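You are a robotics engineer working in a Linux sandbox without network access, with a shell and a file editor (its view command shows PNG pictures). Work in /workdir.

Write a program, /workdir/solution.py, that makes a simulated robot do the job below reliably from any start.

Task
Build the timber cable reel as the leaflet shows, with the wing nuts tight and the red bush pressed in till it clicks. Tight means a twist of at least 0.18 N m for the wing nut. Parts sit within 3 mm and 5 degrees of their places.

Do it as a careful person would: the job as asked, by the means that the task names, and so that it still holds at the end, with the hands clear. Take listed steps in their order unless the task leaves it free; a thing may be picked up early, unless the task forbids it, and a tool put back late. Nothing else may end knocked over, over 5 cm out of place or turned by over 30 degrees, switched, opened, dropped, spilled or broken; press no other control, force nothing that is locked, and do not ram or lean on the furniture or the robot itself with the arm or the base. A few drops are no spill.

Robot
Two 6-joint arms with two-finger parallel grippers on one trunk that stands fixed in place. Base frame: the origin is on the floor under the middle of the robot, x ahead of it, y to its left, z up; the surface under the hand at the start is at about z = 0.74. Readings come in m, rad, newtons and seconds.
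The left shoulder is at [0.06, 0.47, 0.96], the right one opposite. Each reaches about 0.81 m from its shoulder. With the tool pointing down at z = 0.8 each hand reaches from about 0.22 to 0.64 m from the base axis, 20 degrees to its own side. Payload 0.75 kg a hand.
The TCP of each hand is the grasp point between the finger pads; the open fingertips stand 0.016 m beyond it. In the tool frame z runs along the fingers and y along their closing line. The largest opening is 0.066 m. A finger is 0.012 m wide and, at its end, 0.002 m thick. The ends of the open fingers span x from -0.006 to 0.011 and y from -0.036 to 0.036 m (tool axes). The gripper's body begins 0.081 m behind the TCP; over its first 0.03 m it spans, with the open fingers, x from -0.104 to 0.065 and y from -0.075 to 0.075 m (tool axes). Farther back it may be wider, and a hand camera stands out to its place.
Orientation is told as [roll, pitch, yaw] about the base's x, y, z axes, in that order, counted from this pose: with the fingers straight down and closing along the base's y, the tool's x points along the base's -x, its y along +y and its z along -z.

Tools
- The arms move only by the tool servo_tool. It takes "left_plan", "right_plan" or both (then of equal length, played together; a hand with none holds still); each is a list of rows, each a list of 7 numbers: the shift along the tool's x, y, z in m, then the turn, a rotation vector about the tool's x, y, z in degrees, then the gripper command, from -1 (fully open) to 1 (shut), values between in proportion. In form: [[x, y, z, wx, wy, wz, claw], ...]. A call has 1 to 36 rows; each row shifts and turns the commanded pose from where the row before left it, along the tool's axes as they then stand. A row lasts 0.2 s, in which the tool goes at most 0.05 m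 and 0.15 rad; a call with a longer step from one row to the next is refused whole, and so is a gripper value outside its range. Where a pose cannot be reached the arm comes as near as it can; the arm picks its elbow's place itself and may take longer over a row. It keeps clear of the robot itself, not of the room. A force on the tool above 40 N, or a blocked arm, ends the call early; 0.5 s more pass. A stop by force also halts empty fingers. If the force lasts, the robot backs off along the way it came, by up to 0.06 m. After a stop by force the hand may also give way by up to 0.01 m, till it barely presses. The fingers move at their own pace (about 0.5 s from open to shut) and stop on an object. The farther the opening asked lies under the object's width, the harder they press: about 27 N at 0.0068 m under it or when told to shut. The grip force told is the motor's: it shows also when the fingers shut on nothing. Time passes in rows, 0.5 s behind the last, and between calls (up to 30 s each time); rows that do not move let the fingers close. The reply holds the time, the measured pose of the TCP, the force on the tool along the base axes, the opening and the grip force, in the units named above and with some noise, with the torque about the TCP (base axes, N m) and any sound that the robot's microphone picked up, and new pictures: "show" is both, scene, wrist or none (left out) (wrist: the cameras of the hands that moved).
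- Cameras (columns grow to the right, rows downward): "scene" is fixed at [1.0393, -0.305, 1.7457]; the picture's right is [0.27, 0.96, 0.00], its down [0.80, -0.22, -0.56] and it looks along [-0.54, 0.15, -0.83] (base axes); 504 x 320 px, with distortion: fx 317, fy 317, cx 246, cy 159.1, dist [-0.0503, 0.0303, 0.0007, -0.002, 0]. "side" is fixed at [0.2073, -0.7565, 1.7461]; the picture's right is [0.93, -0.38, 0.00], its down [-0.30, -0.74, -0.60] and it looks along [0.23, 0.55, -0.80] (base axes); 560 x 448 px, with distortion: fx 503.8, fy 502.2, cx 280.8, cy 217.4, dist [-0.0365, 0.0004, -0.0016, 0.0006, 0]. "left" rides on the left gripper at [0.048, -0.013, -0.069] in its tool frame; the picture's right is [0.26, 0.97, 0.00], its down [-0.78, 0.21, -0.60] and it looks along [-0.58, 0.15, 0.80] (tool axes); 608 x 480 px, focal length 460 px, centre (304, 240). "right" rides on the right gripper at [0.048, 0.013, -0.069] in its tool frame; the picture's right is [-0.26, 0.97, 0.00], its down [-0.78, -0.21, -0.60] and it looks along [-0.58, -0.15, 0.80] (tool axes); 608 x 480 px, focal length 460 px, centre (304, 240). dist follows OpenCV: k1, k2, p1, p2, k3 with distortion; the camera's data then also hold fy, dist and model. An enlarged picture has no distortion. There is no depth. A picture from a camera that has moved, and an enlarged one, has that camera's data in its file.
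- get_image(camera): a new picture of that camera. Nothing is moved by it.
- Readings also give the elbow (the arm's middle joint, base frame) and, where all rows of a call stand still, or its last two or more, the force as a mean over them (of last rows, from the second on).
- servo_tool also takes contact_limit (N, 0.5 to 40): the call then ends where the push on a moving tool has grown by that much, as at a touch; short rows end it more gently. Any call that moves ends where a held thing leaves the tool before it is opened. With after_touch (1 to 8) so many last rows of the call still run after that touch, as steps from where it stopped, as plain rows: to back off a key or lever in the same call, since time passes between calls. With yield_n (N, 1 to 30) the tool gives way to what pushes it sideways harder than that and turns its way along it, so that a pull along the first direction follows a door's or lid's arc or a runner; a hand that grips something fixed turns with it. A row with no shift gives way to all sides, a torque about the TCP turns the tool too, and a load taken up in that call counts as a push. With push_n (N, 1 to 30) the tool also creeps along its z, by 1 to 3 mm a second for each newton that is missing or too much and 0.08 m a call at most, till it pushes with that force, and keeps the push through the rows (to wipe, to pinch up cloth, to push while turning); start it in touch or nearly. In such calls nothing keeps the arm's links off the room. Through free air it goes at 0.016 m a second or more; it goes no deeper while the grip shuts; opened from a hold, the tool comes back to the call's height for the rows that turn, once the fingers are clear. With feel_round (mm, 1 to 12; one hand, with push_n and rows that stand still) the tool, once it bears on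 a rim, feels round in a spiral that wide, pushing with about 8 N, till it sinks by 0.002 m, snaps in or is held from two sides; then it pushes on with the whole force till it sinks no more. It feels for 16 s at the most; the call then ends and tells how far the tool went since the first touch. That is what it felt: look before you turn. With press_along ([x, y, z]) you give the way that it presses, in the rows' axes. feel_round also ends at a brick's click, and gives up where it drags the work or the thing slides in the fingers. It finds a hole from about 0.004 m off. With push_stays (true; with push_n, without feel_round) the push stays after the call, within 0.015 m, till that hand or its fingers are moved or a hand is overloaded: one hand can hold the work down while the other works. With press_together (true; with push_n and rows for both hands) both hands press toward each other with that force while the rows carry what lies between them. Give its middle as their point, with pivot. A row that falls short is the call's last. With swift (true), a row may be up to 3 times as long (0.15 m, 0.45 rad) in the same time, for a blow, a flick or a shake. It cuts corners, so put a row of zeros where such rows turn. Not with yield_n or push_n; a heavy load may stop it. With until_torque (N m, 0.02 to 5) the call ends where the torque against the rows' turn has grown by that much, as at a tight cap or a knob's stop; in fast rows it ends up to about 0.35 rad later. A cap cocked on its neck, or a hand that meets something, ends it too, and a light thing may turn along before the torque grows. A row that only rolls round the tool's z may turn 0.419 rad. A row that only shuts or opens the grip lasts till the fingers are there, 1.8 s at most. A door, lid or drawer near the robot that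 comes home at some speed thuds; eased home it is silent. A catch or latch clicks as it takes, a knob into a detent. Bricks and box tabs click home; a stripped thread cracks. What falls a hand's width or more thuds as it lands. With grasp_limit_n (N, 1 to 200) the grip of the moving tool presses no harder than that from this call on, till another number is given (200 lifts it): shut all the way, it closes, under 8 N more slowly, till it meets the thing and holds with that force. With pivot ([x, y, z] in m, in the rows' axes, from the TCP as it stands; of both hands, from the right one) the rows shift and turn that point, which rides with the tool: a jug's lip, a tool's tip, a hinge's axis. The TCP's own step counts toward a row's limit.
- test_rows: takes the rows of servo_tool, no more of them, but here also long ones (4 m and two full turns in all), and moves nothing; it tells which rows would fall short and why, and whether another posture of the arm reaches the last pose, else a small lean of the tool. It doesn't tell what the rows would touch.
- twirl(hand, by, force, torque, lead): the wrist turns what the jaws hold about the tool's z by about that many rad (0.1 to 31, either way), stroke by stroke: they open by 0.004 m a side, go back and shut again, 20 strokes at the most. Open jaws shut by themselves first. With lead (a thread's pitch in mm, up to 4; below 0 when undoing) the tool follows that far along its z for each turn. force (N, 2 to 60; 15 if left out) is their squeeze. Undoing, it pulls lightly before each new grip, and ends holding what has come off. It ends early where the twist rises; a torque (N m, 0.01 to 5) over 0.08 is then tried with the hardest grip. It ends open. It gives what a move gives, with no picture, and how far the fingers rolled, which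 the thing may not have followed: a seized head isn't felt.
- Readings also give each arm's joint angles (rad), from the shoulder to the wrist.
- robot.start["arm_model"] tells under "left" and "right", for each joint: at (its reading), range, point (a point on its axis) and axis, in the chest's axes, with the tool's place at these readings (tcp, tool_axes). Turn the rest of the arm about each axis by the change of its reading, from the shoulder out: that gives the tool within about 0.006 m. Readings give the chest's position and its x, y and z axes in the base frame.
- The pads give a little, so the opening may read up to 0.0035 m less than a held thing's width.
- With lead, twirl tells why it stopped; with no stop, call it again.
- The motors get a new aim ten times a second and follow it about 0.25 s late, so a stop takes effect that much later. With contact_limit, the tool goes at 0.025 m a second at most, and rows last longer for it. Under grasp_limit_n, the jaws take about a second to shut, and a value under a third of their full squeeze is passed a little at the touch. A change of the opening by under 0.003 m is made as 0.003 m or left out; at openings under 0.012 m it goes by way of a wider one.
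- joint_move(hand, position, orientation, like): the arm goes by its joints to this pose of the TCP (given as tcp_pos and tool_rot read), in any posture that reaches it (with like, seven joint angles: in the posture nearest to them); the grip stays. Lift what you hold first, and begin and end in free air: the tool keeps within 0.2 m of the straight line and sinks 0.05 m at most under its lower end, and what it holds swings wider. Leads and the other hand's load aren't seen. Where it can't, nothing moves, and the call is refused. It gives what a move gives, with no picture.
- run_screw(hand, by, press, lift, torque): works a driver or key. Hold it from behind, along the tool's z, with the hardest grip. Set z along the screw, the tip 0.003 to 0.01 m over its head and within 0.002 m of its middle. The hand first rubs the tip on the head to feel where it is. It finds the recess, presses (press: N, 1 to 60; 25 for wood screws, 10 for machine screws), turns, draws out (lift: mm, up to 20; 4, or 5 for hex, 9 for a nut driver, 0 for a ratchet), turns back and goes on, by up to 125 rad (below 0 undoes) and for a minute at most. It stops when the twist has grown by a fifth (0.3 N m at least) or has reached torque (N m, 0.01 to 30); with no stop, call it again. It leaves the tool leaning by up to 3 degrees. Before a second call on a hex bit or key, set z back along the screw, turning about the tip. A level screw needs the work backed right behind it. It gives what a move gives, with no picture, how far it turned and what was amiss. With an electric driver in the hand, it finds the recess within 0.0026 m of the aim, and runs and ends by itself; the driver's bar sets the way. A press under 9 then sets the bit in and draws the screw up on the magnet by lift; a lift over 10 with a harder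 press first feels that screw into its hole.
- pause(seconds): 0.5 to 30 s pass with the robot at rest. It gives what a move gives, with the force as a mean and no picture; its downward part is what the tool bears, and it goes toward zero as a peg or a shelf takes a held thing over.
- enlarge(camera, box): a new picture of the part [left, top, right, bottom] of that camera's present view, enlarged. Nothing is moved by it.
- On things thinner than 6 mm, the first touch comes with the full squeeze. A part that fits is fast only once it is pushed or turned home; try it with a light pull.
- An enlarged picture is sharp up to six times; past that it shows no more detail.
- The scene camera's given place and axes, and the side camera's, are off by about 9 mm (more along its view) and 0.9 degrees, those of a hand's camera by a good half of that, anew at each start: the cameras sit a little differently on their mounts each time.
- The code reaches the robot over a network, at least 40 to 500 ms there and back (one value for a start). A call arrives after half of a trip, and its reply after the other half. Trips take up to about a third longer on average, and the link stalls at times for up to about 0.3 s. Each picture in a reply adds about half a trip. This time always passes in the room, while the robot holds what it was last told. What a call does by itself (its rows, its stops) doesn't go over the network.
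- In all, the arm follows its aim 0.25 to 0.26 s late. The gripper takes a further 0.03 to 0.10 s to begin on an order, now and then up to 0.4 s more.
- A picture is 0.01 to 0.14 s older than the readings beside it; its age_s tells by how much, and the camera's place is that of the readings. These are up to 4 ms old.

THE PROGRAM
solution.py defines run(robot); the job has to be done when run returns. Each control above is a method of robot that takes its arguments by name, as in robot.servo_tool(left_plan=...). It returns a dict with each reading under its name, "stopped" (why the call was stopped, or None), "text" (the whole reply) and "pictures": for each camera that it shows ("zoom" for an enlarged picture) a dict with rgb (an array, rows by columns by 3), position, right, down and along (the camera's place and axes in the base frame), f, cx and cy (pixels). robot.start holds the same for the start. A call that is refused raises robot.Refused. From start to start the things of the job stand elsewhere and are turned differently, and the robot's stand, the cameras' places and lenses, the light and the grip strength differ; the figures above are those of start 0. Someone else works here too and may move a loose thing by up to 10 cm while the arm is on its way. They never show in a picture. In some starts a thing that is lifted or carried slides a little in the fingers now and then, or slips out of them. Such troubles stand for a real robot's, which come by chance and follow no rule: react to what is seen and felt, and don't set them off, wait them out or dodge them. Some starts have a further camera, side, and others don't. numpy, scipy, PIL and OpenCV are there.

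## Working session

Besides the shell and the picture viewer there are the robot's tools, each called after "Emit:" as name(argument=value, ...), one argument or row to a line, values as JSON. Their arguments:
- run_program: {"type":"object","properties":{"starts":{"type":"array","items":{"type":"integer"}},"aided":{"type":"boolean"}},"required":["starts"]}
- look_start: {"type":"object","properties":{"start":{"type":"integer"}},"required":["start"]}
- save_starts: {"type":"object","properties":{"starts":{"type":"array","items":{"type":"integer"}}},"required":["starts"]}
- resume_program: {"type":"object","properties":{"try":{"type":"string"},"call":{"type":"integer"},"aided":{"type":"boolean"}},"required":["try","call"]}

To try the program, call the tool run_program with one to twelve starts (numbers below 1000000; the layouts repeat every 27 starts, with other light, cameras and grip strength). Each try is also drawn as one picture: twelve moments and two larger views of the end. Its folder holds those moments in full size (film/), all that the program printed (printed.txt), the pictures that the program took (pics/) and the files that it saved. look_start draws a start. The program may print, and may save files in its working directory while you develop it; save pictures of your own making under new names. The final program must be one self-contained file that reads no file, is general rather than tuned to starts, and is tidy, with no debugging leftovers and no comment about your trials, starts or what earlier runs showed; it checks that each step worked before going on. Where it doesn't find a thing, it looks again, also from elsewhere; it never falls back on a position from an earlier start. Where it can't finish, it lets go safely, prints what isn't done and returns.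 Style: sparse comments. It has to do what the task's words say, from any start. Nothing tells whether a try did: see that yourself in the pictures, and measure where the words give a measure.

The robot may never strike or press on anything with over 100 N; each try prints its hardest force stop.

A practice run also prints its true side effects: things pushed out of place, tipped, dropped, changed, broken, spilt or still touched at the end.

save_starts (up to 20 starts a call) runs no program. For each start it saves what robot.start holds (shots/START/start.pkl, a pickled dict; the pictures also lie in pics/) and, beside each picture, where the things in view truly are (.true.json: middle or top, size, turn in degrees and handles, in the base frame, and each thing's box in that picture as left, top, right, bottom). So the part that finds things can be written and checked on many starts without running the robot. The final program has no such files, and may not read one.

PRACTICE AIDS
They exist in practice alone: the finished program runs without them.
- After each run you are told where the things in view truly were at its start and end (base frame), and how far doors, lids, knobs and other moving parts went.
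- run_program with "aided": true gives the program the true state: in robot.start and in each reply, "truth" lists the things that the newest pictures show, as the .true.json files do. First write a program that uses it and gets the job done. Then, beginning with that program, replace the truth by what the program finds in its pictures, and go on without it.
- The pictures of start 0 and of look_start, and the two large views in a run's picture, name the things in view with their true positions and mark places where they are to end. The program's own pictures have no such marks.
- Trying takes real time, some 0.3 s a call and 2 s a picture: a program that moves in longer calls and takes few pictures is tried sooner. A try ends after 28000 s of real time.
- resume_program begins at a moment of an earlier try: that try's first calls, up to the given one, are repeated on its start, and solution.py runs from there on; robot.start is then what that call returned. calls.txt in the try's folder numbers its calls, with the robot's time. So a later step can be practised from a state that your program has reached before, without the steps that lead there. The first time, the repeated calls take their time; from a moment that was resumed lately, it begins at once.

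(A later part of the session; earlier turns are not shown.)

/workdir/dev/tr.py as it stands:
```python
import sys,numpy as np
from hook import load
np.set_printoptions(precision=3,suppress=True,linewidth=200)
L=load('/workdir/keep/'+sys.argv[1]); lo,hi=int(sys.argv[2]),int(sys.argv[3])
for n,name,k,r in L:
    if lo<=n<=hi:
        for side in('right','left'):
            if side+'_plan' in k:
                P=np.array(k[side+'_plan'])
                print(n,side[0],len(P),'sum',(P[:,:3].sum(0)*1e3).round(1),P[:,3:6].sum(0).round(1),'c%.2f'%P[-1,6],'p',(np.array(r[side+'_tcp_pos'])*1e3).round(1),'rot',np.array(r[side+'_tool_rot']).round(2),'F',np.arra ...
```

```bash
cd /workdir/keep; sed -n 135,190p 029_start103/dbg.txt | cut -c1-200; echo ...; sed -n 322,375p 029_start103/dbg.txt | cut -c1-200
```

```text
144 408   settle 2 [-0.6  0.4  1.6  5.7  2.   0.6] -1.6
145 410   grip 15.2 28.6 [ 0.6 -0.3 -1.6 -5.7 -2.  -0.6] False 25
147 417   held [0.46, 0.55] 115 [ 0.4 -0.6 -1.3 -1.4  0.3 -3.7]
147 417   reel 0.96 25 [-0.2 -0.6 -0.3 -0.6  0.7  3.9]
154 425   settle 6 [-0.7 -0.5  0.  -4.1  1.3 -0.4] 5.6
157 428   dip 8.0 2.8
157 428   insert False [-0.5 -3.1  5.8 -5.7  7.7  3.4]
159 430   held [0.8, 0.8] 126 [-1.3 -0.6 -1.1 17.2 -0.6  2.3]
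159 430   reel 0.55 35 [-0.4  0.5 -0.7  1.4  0.  -4.7]
159 430 TROUBLE Moved('the reel was lost from sight')
161 442   reel 0.88 459 [ -0.1   0.1   0.3  -3.7   2.8 -12.5]
161 442 set right [ 538. -616.  740.] q [-0.3  0.9  1.   0.1  1.6  0. ]
163 452   held [0.72, 0.75] 133 [ 0.4  0.6  0.8 -7.7  0.1  4.3]
164 454   settle 0 [ 1.4 -0.3 -0.  -2.4 -4.1 -0.4] 6.3
166 456   touch 5.5 [-0.7  0.1 -0.3  2.5  3.6  2.3] [-11.7, 4.1, 6.7]
169 464   reel 0.85 474 [ 0.  -0.1 -0.1  2.3  2.   5.4]
170 465   reel 0.78 465 [-0.4  0.4 -0.3  3.4  2.2 -0.5]
170 465   see tube 0.14 125 [ 1.5  0.3  4.7  3.2  0.9 -0. ]
171 467   reel 0.83 471 [ 0.  -0.1 -0.   3.5  1.5  2. ]
172 469   reel 0.85 379 [-0.2  0.1 -0.3  3.6  1.3 -0.6]
172 469   see tube 0.13 126 [ 3.8  3.5 -2.5  1.9 -1.  -0. ]
173 473   reel 0.86 424 [ 0.1 -0.1 -0.5  2.6  4.1  1.8]
173 473   see tube 0.2 124 [-2.3  2.4 -7.   1.6 -0.6 -0. ]
174 478   reel 0.86 356 [-0.3  0.4 -0.3  1.8 -0.8 -1.5]
174 478   see tube 0.14 125 [-1.8 -2.1  5.6 -2.5  0.6 -0. ]
174 478 TROUBLE Lost('the tube was lost from sight')
176 485   closer tube [ 335.4 -147.7  756. ] [756.] [(0.69, array([ 333.6, -148.4,  769. ]))]
176 485   found tube 0.69 [ 333.6 -148.4  769. ] 90 True
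177 488   reel 0.86 453 [-0.  -0.1  0.2  3.9  1.1  0.5]
178 490   reel 0.82 434 [-0.2 -0.6 -0.3  2.3  1.3 -1.3]
178 490   see stave 0.76 102 [ 1.4 -0.8 -3.4  2.1  1.6 -3.4]
178 490   sits stave [ 1.  -0.4 -0.8  2.1  1.6 -3.4]
178 490   reel 0.82 436 [ 0.   0.  -0.3  2.4  1.3 -0.1]
178 490   see stave 0.42 121 [-2.4  2.8 -2.8 -2.7 -1.  59.1]
179 492   reel 0.87 448 [-0.  -0.1 -0.1  4.2  1.6 -0.1]
180 494   reel 0.87 225 [ 0.3 -0.1 -0.1  3.9  2.  -0.4]
180 494   see stave 0.27 113 [   1.    -1.8   -2.8    2.7    0.  -236.5]
181 497   reel 0.9 411 [ 0.3 -0.2 -0.2  3.   4.   3. ]
181 497   see stave 0.33 130 [ -2.8  -0.6   7.   -0.2  -2.8 177.8]
182 503   reel 0.77 191 [-0.4  0.5 -0.4  2.1  1.   2.6]
182 503   see stave 0.39 155 [  0.1  -3.5  -1.6   4.6   9.9 240. ]
182 503 TROUBLE Lost('the stave was lost from sight')
185 517   closer stave [ 415.2 -228.8  756. ] [747. 756.] [(0.41, array([ 359.3, -235.5,  806. ]))]
186 521   tumbled []
188 559   closer stave [ 418.5 -237.8  747. ] [747. 756.] []
189 563   tumbled [(0.72, array([ 416.3, -233.1,  796.1]), 7)]
189 563   found stave 0.72 [ 416.3 -233.1  796.1] 7 True
190 583   reel 0.88 454 [ 0.  -0.  -0.2  2.7  2.  30.5]
191 585   reel 0.85 422 [ 0.1  0.8 -0.1  4.5  0.4 -0.6]
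191 585   see stave 0.75 121 [ 1.9 -0.9 -3.7  2.5 -1.1  7.7]
191 585   sits stave [ 1.4 -0.5 -0.9  2.5 -1.1  7.7]
191 585 === step 1 cpu 147 pics 84
191 585 fetch tube inf
191 585 shift tube [('right', 2.99), ('right', 1.97)]
191 585 pick right tube [ 387.4 -167.3  769. ] tilt 75 q [ 1.1  0.5  1.9 -0.3  0.7  1.8]
192 591   see tube 0.65 129 [-0.   0.4 -0.6  5.1 16.1 -1.7]
...
350 938   settle 2 [-0.2  0.2  0.  -5.6 11.3 -9.3] 1.6
353 942   dip 8.0 2.7
353 942   insert False [  6.8  -3.    5.7   3.2 -19.6   6.3]
355 944   held [0.82, 0.8] 117 [-0.4 -0.1 -0.4 -1.7 -0.5  6.1]
355 944   reel 0.68 36 [-0.1 -0.3 -0.5  0.5  2.2  4. ]
355 944 TROUBLE Moved('the reel was lost from sight')
357 957   reel 0.89 383 [-0.1  0.2  0.5 -3.9  2.   0.1]
357 957 set right [ 538. -616.  740.] q [-0.3  0.9  1.   0.1  1.6  0. ]
359 968   held [0.77, 0.8] 132 [-0.2 -0.   0.4  2.3 -0.  -1.9]
360 970   settle 0 [-1.4  0.3 -0.   0.1 -4.6  8.2] 5.6
361 970   touch 2.0 [  2.9  -0.7   1.2  -1.9  -8.7 -10. ] [11.2, -4.2, 16.3]
364 978   reel 0.82 385 [ 0.1  0.1 -0.1  2.3  0.5  6.2]
365 980   reel 0.78 364 [-0.1  0.1 -0.   1.9  1.2  2.1]
365 980   see stave 0.81 140 [-0.3 -0.1  2.3 -3.4  1.2 -5.6]
365 980   sits stave [ 0.  -0.3  0.6 -3.4  1.2 -5.6]
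365 980   reel 0.78 365 [ 0.   0.  -0.   1.9  1.2 -0.1]
365 980   see tube 0.11 124 [ 0.8 -1.6  5.8  0.7  1.8  0. ]
366 981   reel 0.83 395 [ 0.1  0.1 -0.1  2.8  1.9 31.6]
367 983   reel 0.87 281 [ 0.3  0.1 -0.5  3.8  0.9  0.8]
367 983   see tube 0.17 125 [ 1.1 -1.5 -4.7  2.6  1.7  0. ]
368 987   reel 0.86 352 [ 0.4 -0.3 -0.4  2.7  3.4  1.9]
368 987   see tube 0.34 124 [-0.1 -0.2 -1.9  8.5 20.5  0. ]
369 992   reel 0.84 276 [-0.7  0.4 -0.5  1.   0.5 -1.2]
369 992   see tube 0.18 124 [-3.3  3.7  8.7 -4.5  3.8  0. ]
369 992 TROUBLE Lost('the tube was lost from sight')
372 1002   closer tube [ 374.8 -164.4  756. ] [747. 756.] []
373 1006   tumbled [(0.72, array([ 385.3, -146.3,  800.8]), 25)]
373 1006   found tube 0.72 [ 385.3 -146.3  800.8] 25 True
374 1016   reel 0.85 366 [ 0.1  0.1 -0.3  2.   2.2  0.2]
375 1018   reel 0.83 342 [-0.2 -0.1 -0.3  1.7  2.2 -0.8]
375 1018   see stave 0.9 143 [ 0.4 -0.5 -1.9 -0.1 -3.5 -5.6]
375 1018   sits stave [-0.  -0.2 -0.5 -0.1 -3.5 -5.6]
375 1018   reel 0.82 343 [-0.   0.  -0.3  1.6  2.3 -0.1]
375 1018   see stave 0.87 103 [ 0.6 -0.7 -0.8 -1.3 -3.  -7.4]
375 1018   sits stave [ 0.3 -0.6 -0.2 -1.3 -3.  -7.4]
375 1018   reel 0.82 343 [ 0.   0.  -0.3  1.6  2.3  0.1]
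375 1018   see stave 0.84 102 [ 3.   1.8 -3.   5.  -2.2 31.4]
375 1018   sits stave [ 1.8  1.6 -0.8  5.  -2.2 31.4]
375 1018   reel 0.84 343 [ 0.  -0.  -0.3  1.7  2.3 -0. ]
375 1018   see stave 0.94 88 [  1.3  -0.6  -0.8   1.5  -1.6 -13.6]
375 1018   sits stave [  0.9  -0.7  -0.2   1.5  -1.6 -13.6]
375 1018 === step 4 cpu 173 pics 130
375 1018 fetch tube 0.4
375 1018 pick right tube [ 373.5 -167.5  749.2] tilt 0 q [ 0.8  0.9  0.9 -0.   1.8 -2.2]
376 1025   see tube 0.69 116 [ 0.1  0.4  0.9 10.1 -4.1 -1. ]
378 1027   settle 1 [ 0.6 -0.5 -1.6  3.7 -1.1  2.3] 1.6
381 1031   settle 2 [-0.   1.1 -0.4  2.2 -8.1  3.7] 0.4
382 1032   grip 25.1 27.4 [ 0.1 -1.1  0.4 -2.2  8.1 -3.7] False 23
384 1037   held [0.7, 0.71] 84 [ 0.2 -0.2 -0.8  5.7  0.8 -0.1]
384 1037   reel 0.89 86 [ 0.8  0.  -0.5  0.5  3.1  0.2]
391 1045   settle 6 [ 0.5  0.5  0.  -1.5  3.6  2.5] 2.2
392 1046   dip 0.0 -0.7
393 1048   insert True [ 1.  -0.5 -0.8  2.1 -1.2  5.7]
396 1052   reel 0.89 236 [-0.2 -0.6 -0.4 -0.2  6.1  3.9]
```

```bash
cd /workdir/dev; sed -n 95,146p ../keep/029_start103/dbg.txt | cut -c1-160; python3 tr.py 029_start103 128 163; cat sm.py vp.py tt2.py; ls ../keep/029_start103/snaps | sed -n 20,70p | tr '\n' ' '
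```

```text
96 305   see stave 0.94 84 [-0.3 -0.1  0.3 -5.6  0.2  3.4]
97 307   settle 0 [-0.   0.1  1.6 -0.1 -2.   0.1] -1.6
99 309   settle 1 [-1.  -0.2  0.3  0.6 -1.9 -2.2] -0.3
100 311   grip 15.2 28.2 [ 1.   0.3 -0.3 -0.6  1.9  2.2] False 25
101 312 set left [318.   8. 740.] q [-0.9  0.8  1.1 -0.3  1.4 -1.2]
102 315   held [0.72, 0.73] 172 [-0.3 -0.4  0.2  2.5  2.7  2.4]
103 317   settle 0 [ 0.8 -0.5 -0.  -3.4 -5.3  6.4] 5.4
104 318   touch 2.0 [-0.4 -0.3  0.9 -3.1  2.1 -0.7] [1.8, -3.0, 10.1]
106 321 === step 2 cpu 49 pics 51
106 321 fetch stave 2.36
106 321 pick right stave [317.5   7.6 740. ] tilt 15 q [ 1.1  0.7  1.3 -0.2  1.   1.1]
108 333   see stave 0.84 84 [ 3.1 -1.4 -3.1  3.3 -1.5 15.6]
109 334   settle 0 [-0.3  0.7  1.3  2.6  2.1 -0.2] -1.3
110 336   settle 0 [ 0.9 -0.7  0.2 -5.9 -1.  -3. ] -0.2
111 337   grip 15.2 27.8 [-0.9  0.6 -0.2  5.9  1.   3. ] False 25
113 344   held [0.75, 0.83] 100 [ 0.3 -0.5 -0.7 -4.2  0.1 -2.8]
113 344   reel 0.89 73 [ 0.4  0.4 -0.5  3.4 -1.1  0.9]
117 348   settle 3 [-0.2 -0.3  0.  -0.5  1.9 -0.9] 3.0
118 350   dip 0.0 0.1
119 351   insert True [-0.8 -0.6 -0.2  1.2  2.2 -1.2]
122 356   reel 0.88 100 [ -0.3  -0.2  -0.4   5.1   2.  -13.4]
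122 356   see stave 0.86 78 [-1.2 -0.2  1.8  1.2  0.2  3.6]
122 356   sits stave [-0.4  0.   0.5  1.2  0.2  3.6]
122 356 === step 3 cpu 50 pics 54
122 356 fetch stave inf
122 356 shift stave [('left', 1.85)]
122 356 pick left stave [578.5 105.4 746. ] tilt 15 q [-0.6  1.   0.6  0.1  1.3  2.4]
124 368   see stave 0.98 48 [ 1.9  1.   1.  -0.2  0.6  9.3]
125 369   settle 0 [-0.9 -1.3  0.7  0.1  0.9  3.7] -0.7
129 374   settle 3 [  0.1  -0.9   1.4  -6.1 -13.3  -3.3] -1.3
130 375   grip 15.4 27.5 [-0.   0.8 -1.3  6.1 13.3  3.3] False 25
131 377 set left [318.   8. 740.] q [-1.   1.   0.8 -0.2  1.6 -0.5]
132 383   held [0.83, 0.86] 173 [-0.9  0.2 -0.5 -4.4  0.7  1.1]
133 385   settle 0 [-0.4  0.1 -0.  -1.4 -3.6  0.9] 2.2
134 386   touch 2.0 [ 1.  -0.5  2.  -1.5  6.  -5. ] [-5.4, 9.9, 15.1]
136 389 === step 3 cpu 51 pics 56
136 389 fetch stave 0.58
136 389 pick right stave [318.7   7.5 740. ] tilt 15 q [ 1.2  0.8  1.  -0.2  1.3 -1.3]
138 401   see stave 0.98 55 [ 2.  -2.   2.9  0.4  0.5  6.9]
141 405   settle 2 [ 0.1  2.   2.9 18.8  0.5  2.4] -3.0
144 408   settle 2 [-0.6  0.4  1.6  5.7  2.   0.6] -1.6
145 410   grip 15.2 28.6 [ 0.6 -0.3 -1.6 -5.7 -2.  -0.6] False 25
147 417   held [0.46, 0.55] 115 [ 0.4 -0.6 -1.3 -1.4  0.3 -3.7]
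147 417   reel 0.96 25 [-0.2 -0.6 -0.3 -0.6  0.7  3.9]
154 425   settle 6 [-0.7 -0.5  0.  -4.1  1.3 -0.4] 5.6
157 428   dip 8.0 2.8
157 428   insert False [-0.5 -3.1  5.8 -5.7  7.7  3.4]
159 430   held [0.8, 0.8] 126 [-1.3 -0.6 -1.1 17.2 -0.6  2.3]
159 430   reel 0.55 35 [-0.4  0.5 -0.7  1.4  0.  -4.7]
159 430 TROUBLE Moved('the reel was lost from sight')
161 442   reel 0.88 459 [ -0.1   0.1   0.3  -3.7   2.8 -12.5]
161 442 set right [ 538. -616.  740.] q [-0.3  0.9  1.   0.1  1.6  0. ]
128 l 1 sum [-5.  -1.8  5.2] [ 0.4 -1.   0.6] c-0.10 p [576.5 108.4 845.5] rot [ 0.05  0.22 -3.09] F [-1.  1.  2.] w36.2 t373.0  
129 l 1 sum [-1.6 -0.4  0. ] [ 0.1 -0.5 -0.3] c-0.10 p [574.7 109.5 842.9] rot [ 0.04  0.21 -3.08] F [ 5. -3.  2.] w36.2 t374.0  
130 l 2 sum [0. 0. 0.] [0. 0. 0.] c1.00 p [573.8 110.  842.5] rot [ 0.04  0.21 -3.08] F [-13.  10.   0.] w15.4 t375.4  
131 l 4 sum [  3.7   1.1 -21.5] [ 0.3 -0.6  0.6] c1.00 p [574.6 108.9 864.1] rot [ 0.04  0.2  -3.09] F [-1.  1.  0.] w15.4 t377.0  
132 l 27 sum [-132.4 -132.    15.5] [  16.4    1.2 -150.5] c1.00 p [321.6   5.9 859.4] rot [-0.04  0.29 -0.48] F [ 1. -2.  2.] w15.2 t383.2  
133 l 3 sum [-6.7  1.8 23.5] [ 0.  -1.  -0.1] c1.00 p [324.1   3.9 841. ] rot [-0.05  0.27 -0.48] F [ 3. -3. 10.] w15.4 t384.9  
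134 l 1 sum [-0.9  1.4  8.1] [-0.4  1.  -0.2] c1.00 p [324.4   4.  840.8] rot [-0.05  0.27 -0.48] F [-5. 10. 15.] w15.2 t386.0  
135 l 3 sum [  0.1  -1.7 -15. ] [ 0.9 -1.1  0.3] c0.15 p [323.7   4.9 835.4] rot [-0.04  0.29 -0.48] F [-2.  3.  0.] w28.2 t387.4  
136 l 5 sum [  0.2  -0.2 -38.4] [-0.3  0.7  0.2] c0.15 p [333.    0.7 874.9] rot [-0.04  0.29 -0.49] F [-10.  14.  -1.] w28.2 t389.2  
137 l 25 sum [ 347.1  591.1 -192.1] [  0.6 -20.3 -28.9] c0.15 p [ 205.5  614.5 1033.5] rot [-0.02 -0.02  0.05] F [4. 4. 2.] w28.2 t395.1  
138 r 26 sum [-796.6   38.3   85.3] [  13.    12.6 -148.5] c-0.10 p [309.4  10.9 880.4] rot [0.   0.21 2.52] F [ -6. -14.  -0.] w35.9 t401.3  
139 r 2 sum [-1.3  3.3 24.2] [-0.3 -0.3 -0.2] c-0.10 p [309.8  11.9 859.7] rot [0.   0.21 2.53] F [1. 4. 2.] w35.9 t402.7  
140 r 1 sum [ 2.2  3.1 -0. ] [-0.9  0.6 -0.1] c-0.10 p [308.9   8.  856.6] rot [0.02 0.22 2.53] F [2. 4. 1.] w35.9 t403.7  
141 r 1 sum [  2.   -4.4 -14.4] [ 2.1 -0.5  0.3] c-0.10 p [309.3   7.3 856.9] rot [0.02 0.22 2.53] F [ 5. 10. -3.] w35.9 t404.8  
142 r 3 sum [-1.5  3.9 41.4] [-1.4 -0.1 -0. ] c-0.10 p [313.9   4.7 834. ] rot [0.01 0.21 2.53] F [ 0. -1.  3.] w35.9 t406.2  
143 r 1 sum [ 1.4 -5.  -4.9] [1.  0.2 0.1] c-0.10 p [315.5   4.8 833.2] rot [0.   0.21 2.53] F [ -5. -12.   1.] w35.9 t407.2  
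144 r 1 sum [-1.   0.1 -3. ] [-0.3 -0.4 -0.3] c-0.10 p [315.7   5.5 834.6] rot [0.   0.21 2.53] F [ -4. -12.   0.] w35.9 t408.2  
145 r 2 sum [0. 0. 0.] [0. 0. 0.] c1.00 p [315.3   5.9 836.4] rot [0.01 0.21 2.53] F [ -6. -13.  -0.] w15.2 t409.6  
146 r 4 sum [  8.1  -3.2 -46.6] [ 1.5 -0.6  0.1] c1.00 p [314.7   5.8 865.5] rot [0.01 0.21 2.53] F [ 0.  2. -5.] w15.2 t411.2  
147 r 24 sum [220.  -64.   62.4] [-18.4   1.8  75.7] c1.00 p [ 463.4 -189.   867. ] rot [0.04 0.23 1.19] F [1. 1. 4.] w15.2 t416.9  
148 r 3 sum [-1.5 15.2 10.8] [ 0.7 -0.3  0.4] c1.00 p [ 449.3 -185.2  855.2] rot [0.03 0.23 1.18] F [-0.  0.  2.] w15.2 t418.6  
149 r 1 sum [-2.2 -1.6 -3.5] [ 0.3 -0.6 -0.7] c1.00 p [ 450.1 -184.7  854.6] rot [0.03 0.23 1.19] F [-10.  -8.  -0.] w15.2 t419.6  
150 r 1 sum [-0.4  0.8 -0. ] [-0.2 -0.1  0. ] c1.00 p [ 450.4 -183.3  854.5] rot [0.03 0.22 1.19] F [ 0. -0.  1.] w15.2 t420.6  
151 r 1 sum [3.7 2.6 5.6] [-0.5  0.9  1. ] c1.00 p [ 449.1 -183.5  852.8] rot [0.04 0.22 1.18] F [1. 1. 2.] w15.2 t421.6  
152 r 1 sum [  2.2  -1.4 -14.4] [ 1.  -1.2 -0.8] c1.00 p [ 447.4 -185.9  852. ] rot [0.04 0.23 1.18] F [12. 10. -4.] w15.2 t422.7  
153 r 1 sum [-3.2 -2.3 -5. ] [ 0.5 -0.8  0.7] c1.00 p [ 448.3 -185.6  853.5] rot [0.04 0.23 1.18] F [ 1. -0. -5.] w15.2 t423.7  
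154 r 1 sum [-1.  -0.7 -1.5] [ 0.1 -0.3 -0.6] c1.00 p [ 450.3 -184.1  856.1] rot [0.03 0.22 1.18] F [-2. -1. -5.] w15.2 t424.7  
155 r 1 sum [-0.3  2.3 25.5] [-1.4  2.6 -0.3] c1.00 p [ 450.8 -184.   851.7] rot [0.03 0.23 1.19] F [-6. -5.  8.] w15.2 t425.7  
156 r 1 sum [ 1.2 -0.3  4. ] [-0.6  0.5  0.2] c1.00 p [ 450.1 -185.   851.1] rot [0.03 0.23 1.18] F [-5. -4. 12.] w15.2 t426.7  
157 r 1 sum [2.3 2.  8.3] [-0.6  1.1 -0.2] c1.00 p [ 449.  -187.5  848.3] rot [0.04 0.25 1.19] F [ 1. -1. 17.] w15.2 t427.8  
158 r 2 sum [  3.   -2.8 -40.1] [ 1.9 -3.  -0.1] c1.00 p [ 448.2 -188.   856.2] rot [0.04 0.25 1.19] F [ 0.  1. -6.] w15.2 t429.0  
159 r 3 sum [ -1.7 -13.9   6.1] [-0.3  1.  -0.2] c1.00 p [ 464.  -190.3  865.6] rot [0.04 0.24 1.19] F [-12.  -8.  -1.] w15.2 t430.4  
160 r 23 sum [ 556.5 -183.  -114.5] [ -6.3 -18.2  71.6] c1.00 p [ 205.  -615.4 1029.5] rot [ 0.05 -0.04 -0.07] F [ 4. -4.  2.] w15.2 t436.4  
161 l 25 sum [-486.4 -611.5  117.3] [11.  -9.5 62. ] c-1.00 p [285.2 -44.8 977.2] rot [-0.07 -0.19 -1.04] F [-6. 14. -4.] w66.0 t442.3  
162 l 25 sum [ 514.3  577.1 -134.5] [-10.5   8.2 -62.2] c-1.00 p [ 204.1  612.4 1030.2] rot [-0.04 -0.04  0.05] F [4. 3. 1.] w66.0 t449.3  
163 r 12 sum [-336.4   53.6  139.1] [-2.1 15.9 16.3] c1.00 p [ 542.3 -614.1  869.7] rot [ 0.06  0.27 -0.34] F [-15.   5.  -1.] w15.2 t452.5  
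import sys,glob,cv2,numpy as np
ims=[]
for a in sys.argv[2:]:
    s,n=a.split(':')
    for f in sorted(glob.glob(f'/workdir/keep/{sys.argv[1]}_start{s}/snaps/{int(n.split("_")[0]):04d}_{n.split("_")[1] if "_" in n else "*"}.jpg')):
        i=cv2.imread(f); cv2.putText(i,s,(5,50),0,.8,(0,255,255),2); ims.append(i)
n=len(ims); c=1 if n==1 else 2 if n<=4 else 3
if n>1: ims=[cv2.resize(i,None,fx=.8 if n<=4 else .6,fy=.8 if n<=4 else .6,interpolation=cv2.INTER_AREA) for i in ims]
while len(ims)%c: ims.append(ims[0]*0)
cv2.imwrite('/workdir/v/a.png',np.vstack([np.hstack(ims[i:i+c]) for i in range(0,len(ims),c)]))
import sys,cv2,numpy as np
from hook import load
ims=[]
for a in sys.argv[1:]:
    s,ns=a.split(':'); L=load('/workdir/keep/'+s)
    for n in map(int,ns.split(',')):
        for m,name,k,r in L:
            if m>=n and any('file' in p for p in r['pictures'].values()):
                p=[p for p in r['pictures'].values() if 'file' in p][0]; i=cv2.resize(cv2.imread(p['file']),(608,480)); cv2.putText(i,'%s %d'%(s[-3:],m),(5,20),0,.7,(0,255,255),2); ims.append(i); break
c=2 if len(ims)<=4 else 3
while len(ims)%c: ims.append(ims[0]*0)
cv2.imwrite('/workdir/v/a.png',np.vstack([np.hstack(ims[i:i+c]) for i in range(0,len(ims),c)]))
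import sys
from hook import load
L=load('/workdir/keep/'+sys.argv[1]); lo,hi=int(sys.argv[2]),int(sys.argv[3]); names=sys.argv[4].split(',') if len(sys.argv)>4 else ['']
last={}
for n,name,k,r in L:
    if r.get('truth') and r['pictures']:
        cur=[(t['name'],tuple(t['centre']),t.get('tilt'),t.get('yaw')) for t in r['truth'] if any(x in t['name'] for x in names)]
        if lo<=n<=hi: print(n,[c for c in cur if c not in last])
        last=set(cur)
0122_reel.jpg 0122_see.jpg 0124_see.jpg 0132_held.jpg 0138_see.jpg 0147_held.jpg 0147_reel.jpg 0159_held.jpg 0159_reel.jpg 0161_reel.jpg 0163_held.jpg 0169_reel.jpg 0170_reel.jpg 0170_see.jpg 0171_reel.jpg 0172_reel.jpg 0172_see.jpg 0173_reel.jpg 0173_see.jpg 0174_reel.jpg 0174_see.jpg 0176_closer.jpg 0177_reel.jpg 0178_reel.jpg 0178_see.jpg 0179_reel.jpg 0180_reel.jpg 0180_see.jpg 0181_reel.jpg 0181_see.jpg 0182_reel.jpg 0182_see.jpg 0186_closer.jpg 0189_closer.jpg 0190_reel.jpg 0191_reel.jpg 0191_see.jpg 0192_see.jpg 0202_held.jpg 0211_see.jpg 0217_held.jpg 0217_reel.jpg 0223_reel.jpg 0223_see.jpg 0224_see.jpg 0229_held.jpg 0229_reel.jpg 0238_reel.jpg 0238_see.jpg 0239_reel.jpg 0240_reel.jpg 
```

```bash
cd /workdir/dev; python3 sm.py 029 103:122_reel 103:147_held 103:159_held 103:161_reel; python3 tt2.py 029_start103 120 165 tube,stave | cut -c1-400; python3 tr.py 029_start103 326 357; sed -n 310,335p ../keep/029_start103/dbg.txt | cut -c1-160
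```

```text
122 [('stave', (0.415, -0.232, 0.797), 0, -62.0)]
124 []
132 [('stave', (0.318, 0.009, 0.809), 2, 60.0)]
138 [('stave', (0.321, 0.008, 0.79), 0, 60.0)]
147 [('stave', (0.465, -0.192, 0.821), 1, -17.0)]
159 [('spindle tube', (0.336, -0.146, 0.769), 90, -109.0), ('stave', (0.361, -0.233, 0.797), 0, -107.0), ('stave', (0.417, -0.232, 0.798), 5, -62.0), ('stave', (0.466, -0.191, 0.821), 4, -17.0)]
161 [('stave', (0.208, -0.617, 0.984), 20, -90.0)]
163 [('stave', (0.54, -0.613, 0.824), 5, -105.0)]
326 r 2 sum [0. 0. 0.] [0. 0. 0.] c1.00 p [312.1  11.6 836.5] rot [0.02 0.21 2.27] F [-3. -5.  3.] w15.2 t857.2  
327 r 4 sum [  6.7  -2.3 -44.8] [ 1.4 -1.  -0. ] c1.00 p [312.   12.  864.4] rot [0.03 0.21 2.28] F [-1.  2. -5.] w15.2 t858.8  
328 r 14 sum [119.3  26.1  42. ] [  5.6   0.4 -23.7] c1.00 p [397.6 -82.8 865.9] rot [-0.03  0.2   2.7 ] F [1. 2. 4.] w15.2 t862.4  
329 r 29 sum [ 646.2  217.5 -135.2] [-13.   -5.7 159.4] c1.00 p [ 204.6 -615.2 1031.4] rot [ 0.04 -0.04 -0.09] F [ 5. -4.  2.] w15.2 t869.4  
330 l 26 sum [-481.2 -606.3  118.5] [10.4 -8.  62.2] c-1.00 p [278.4 -41.5 975.6] rot [-0.07 -0.2  -1.04] F [-6. 12. -3.] w66.0 t875.5  
331 l 25 sum [ 504.2  576.3 -137.7] [-11.    8.  -62.2] c-1.00 p [ 200.8  610.8 1033.4] rot [-0.04 -0.04  0.05] F [4. 5. 2.] w66.0 t881.6  
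332 r 30 sum [-700.7 -143.2   68.5] [  27.3   13.4 -156.4] c1.00 p [393.3 -82.  861.1] rot [-0.04  0.39  2.67] F [0. 2. 4.] w15.2 t888.6  
333 r 29 sum [670.3 215.2 -74.6] [-26.9 -12.3 156.6] c1.00 p [ 202.8 -611.2 1032.3] rot [ 0.04 -0.04 -0.09] F [ 5. -4.  2.] w15.2 t895.6  
334 l 26 sum [-483.  -601.   119.6] [ 9.5 -8.7 62.4] c-1.00 p [284.1 -39.  974.6] rot [-0.05 -0.19 -1.05] F [-6. 12. -3.] w66.0 t901.6  
335 l 25 sum [ 509.   572.7 -128. ] [ -9.6   8.6 -62.3] c-1.00 p [ 201.3  613.6 1031.9] rot [-0.04 -0.04  0.05] F [4. 3. 2.] w66.0 t908.5  
336 r 11 sum [-313.3    5.7  113.4] [-2.1 25.8 16.8] c1.00 p [ 493.2 -659.3  864.8] rot [ 0.04  0.44 -0.35] F [-15.   6.  -1.] w15.2 t911.6  
337 r 4 sum [-14.    3.9  23.9] [-0.1 -0.1 -0.2] c1.00 p [ 501.  -656.4  841.5] rot [ 0.03  0.44 -0.35] F [ 2. -1.  3.] w15.2 t913.5  
338 r 1 sum [-2.1 -0.2 11.8] [-0.1  1.4  0. ] c1.00 p [ 500.3 -655.8  839.2] rot [ 0.03  0.44 -0.35] F [-1.  0. 14.] w15.2 t914.5  
339 r 3 sum [  2.7   0.8 -15.6] [ 0.2 -1.9  0.2] c0.15 p [ 499.1 -654.8  832.2] rot [ 0.03  0.46 -0.35] F [-4.  2. -2.] w28.2 t916.0  
340 r 5 sum [ -0.8   2.4 -39.2] [ 0.3  0.7 -1. ] c0.15 p [ 519.8 -661.2  875. ] rot [ 0.04  0.45 -0.33] F [-18.   6.  -1.] w28.2 t917.9  
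341 r 4 sum [13.9 -1.  -4.7] [ -1.  -11.1   0.1] c-0.10 p [ 509.4 -655.7  874.2] rot [ 0.04  0.28 -0.34] F [17. -6. -1.] w36.2 t919.6  
342 r 3 sum [18.  -3.1 17.2] [ 0.6 -0.9 -1.3] c-0.10 p [ 488.1 -650.3  862.6] rot [ 0.04  0.26 -0.32] F [13. -7. -3.] w36.2 t921.2  
343 r 4 sum [-0.4 -1.7 39. ] [-0.1  1.7 -0.2] c-0.10 p [ 482.4 -648.5  839.8] rot [ 0.04  0.26 -0.32] F [ 2. -1.  4.] w36.2 t922.9  
344 r 2 sum [0. 0. 0.] [0. 0. 0.] c1.00 p [ 482.2 -648.7  839.5] rot [ 0.04  0.26 -0.31] F [-0.  0.  6.] w15.2 t924.3  
345 r 4 sum [  5.9   1.6 -47.3] [ 0.2 -2.3 -0.8] c1.00 p [ 481.9 -648.6  868.9] rot [ 0.05  0.26 -0.3 ] F [ 1. -0. -6.] w15.2 t925.9  
346 r 30 sum [-429.6  274.6 -170.5] [  31.1   -0.6 -171.3] c1.00 p [393.2 -82.4 993.3] rot [-0.03  0.2   2.71] F [ 5.  6. -0.] w15.2 t932.8  
347 r 6 sum [-25.6   4.5 138.1] [-2.  -0.1  1.2] c1.00 p [393.2 -82.9 866.9] rot [-0.02  0.2   2.69] F [1. 1. 3.] w15.2 t934.8  
348 r 3 sum [ 2.8 16.4 14. ] [-0.2  0.3  0.2] c1.00 p [392.  -98.9 853.9] rot [-0.02  0.22  2.69] F [2. 3. 8.] w15.2 t936.5  
349 r 1 sum [-0.2 -3.5 -1.3] [1.  0.3 0.2] c1.00 p [393.  -97.5 853.3] rot [-0.04  0.22  2.68] F [1. 1. 3.] w15.2 t937.5  
350 r 1 sum [-0.  0.  0.] [-0.   0.  -0.7] c1.00 p [392.8 -97.9 852.5] rot [-0.03  0.22  2.7 ] F [-2. -2.  2.] w15.2 t938.5  
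351 r 1 sum [-1.9  1.9  6.9] [-0.8 -0.2 -0.2] c1.00 p [393.3 -97.8 851. ] rot [-0.03  0.22  2.7 ] F [-2. -3.  8.] w15.2 t939.6  
352 r 1 sum [-2.8  0.8  3.7] [-0.5 -0.1  0. ] c1.00 p [396.8 -99.6 849.1] rot [-0.03  0.22  2.7 ] F [-2. -5. 10.] w15.2 t940.6  
353 r 1 sum [-3.6  6.6  9.4] [-1.5 -0.4 -0.3] c1.00 p [ 398.4 -100.9  848.4] rot [-0.03  0.22  2.69] F [ 4.  2. 17.] w15.2 t941.6  
354 r 2 sum [ 17.1 -11.3 -38.8] [4.2 1.4 0.6] c1.00 p [ 397.9 -100.8  854.8] rot [-0.03  0.22  2.7 ] F [ 3.  6. -5.] w15.2 t942.9  
355 r 3 sum [ -9.3 -12.1   3.5] [-2.4 -1.6 -0.1] c1.00 p [396.6 -86.3 863.6] rot [-0.01  0.2   2.7 ] F [-7. -9. -0.] w15.2 t944.3  
356 r 29 sum [ 642.   219.9 -129.6] [-13.3  -6.9 159.3] c1.00 p [ 205.7 -611.5 1034.8] rot [ 0.04 -0.04 -0.08] F [ 4. -5.  1.] w15.2 t951.3  
357 l 26 sum [-485.4 -603.8  120.2] [ 9.9 -8.4 62.6] c-1.00 p [280.1 -42.9 971.9] rot [-0.06 -0.19 -1.05] F [-5. 11. -2.] w66.0 t957.4  
336 912   held [0.74, 0.79] 131 [ 0.1  0.  -0.1  0.5 -0.1  2.4]
337 914   settle 0 [-1.1 -1.3 -0.   1.2 -5.2  6.8] 6.5
338 914   touch 2.0 [ 2.   1.2  4.2 -4.6 -2.7 -6.8] [-1.1, 0.0, 14.3]
340 918 === step 5 cpu 159 pics 113
340 918 fetch stave 0.59
340 918 pick right stave [ 492.1 -654.9  740. ] tilt 15 q [-0.4  0.7  1.2  0.   1.5 -0.1]
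341 920   see stave 0.96 68 [-15.1   6.2   4.4   0.7  -0.7  34.5]
342 921   settle 0 [ 0.3  0.2  0.4  2.5 -0.3  8. ] -0.4
343 923   settle 0 [-0.1 -0.1 -0.5  0.   4.2 -0.8] 0.5
344 924   grip 15.2 28.1 [ 0.1  0.1  0.5 -0.  -4.2  0.8] False 25
347 935   held [0.78, 0.78] 114 [-0.5 -0.2  0.5  4.4 -0.3  0.1]
347 935   reel 0.83 26 [ 1.1 -1.1 -0.5 -0.3  0.   3.6]
350 938   settle 2 [-0.2  0.2  0.  -5.6 11.3 -9.3] 1.6
353 942   dip 8.0 2.7
353 942   insert False [  6.8  -3.    5.7   3.2 -19.6   6.3]
355 944   held [0.82, 0.8] 117 [-0.4 -0.1 -0.4 -1.7 -0.5  6.1]
355 944   reel 0.68 36 [-0.1 -0.3 -0.5  0.5  2.2  4. ]
355 944 TROUBLE Moved('the reel was lost from sight')
357 957   reel 0.89 383 [-0.1  0.2  0.5 -3.9  2.   0.1]
357 957 set right [ 538. -616.  740.] q [-0.3  0.9  1.   0.1  1.6  0. ]
359 968   held [0.77, 0.8] 132 [-0.2 -0.   0.4  2.3 -0.  -1.9]
360 970   settle 0 [-1.4  0.3 -0.   0.1 -4.6  8.2] 5.6
361 970   touch 2.0 [  2.9  -0.7   1.2  -1.9  -8.7 -10. ] [11.2, -4.2, 16.3]
364 978   reel 0.82 385 [ 0.1  0.1 -0.1  2.3  0.5  6.2]
365 980   reel 0.78 364 [-0.1  0.1 -0.   1.9  1.2  2.1]
365 980   see stave 0.81 140 [-0.3 -0.1  2.3 -3.4  1.2 -5.6]
```

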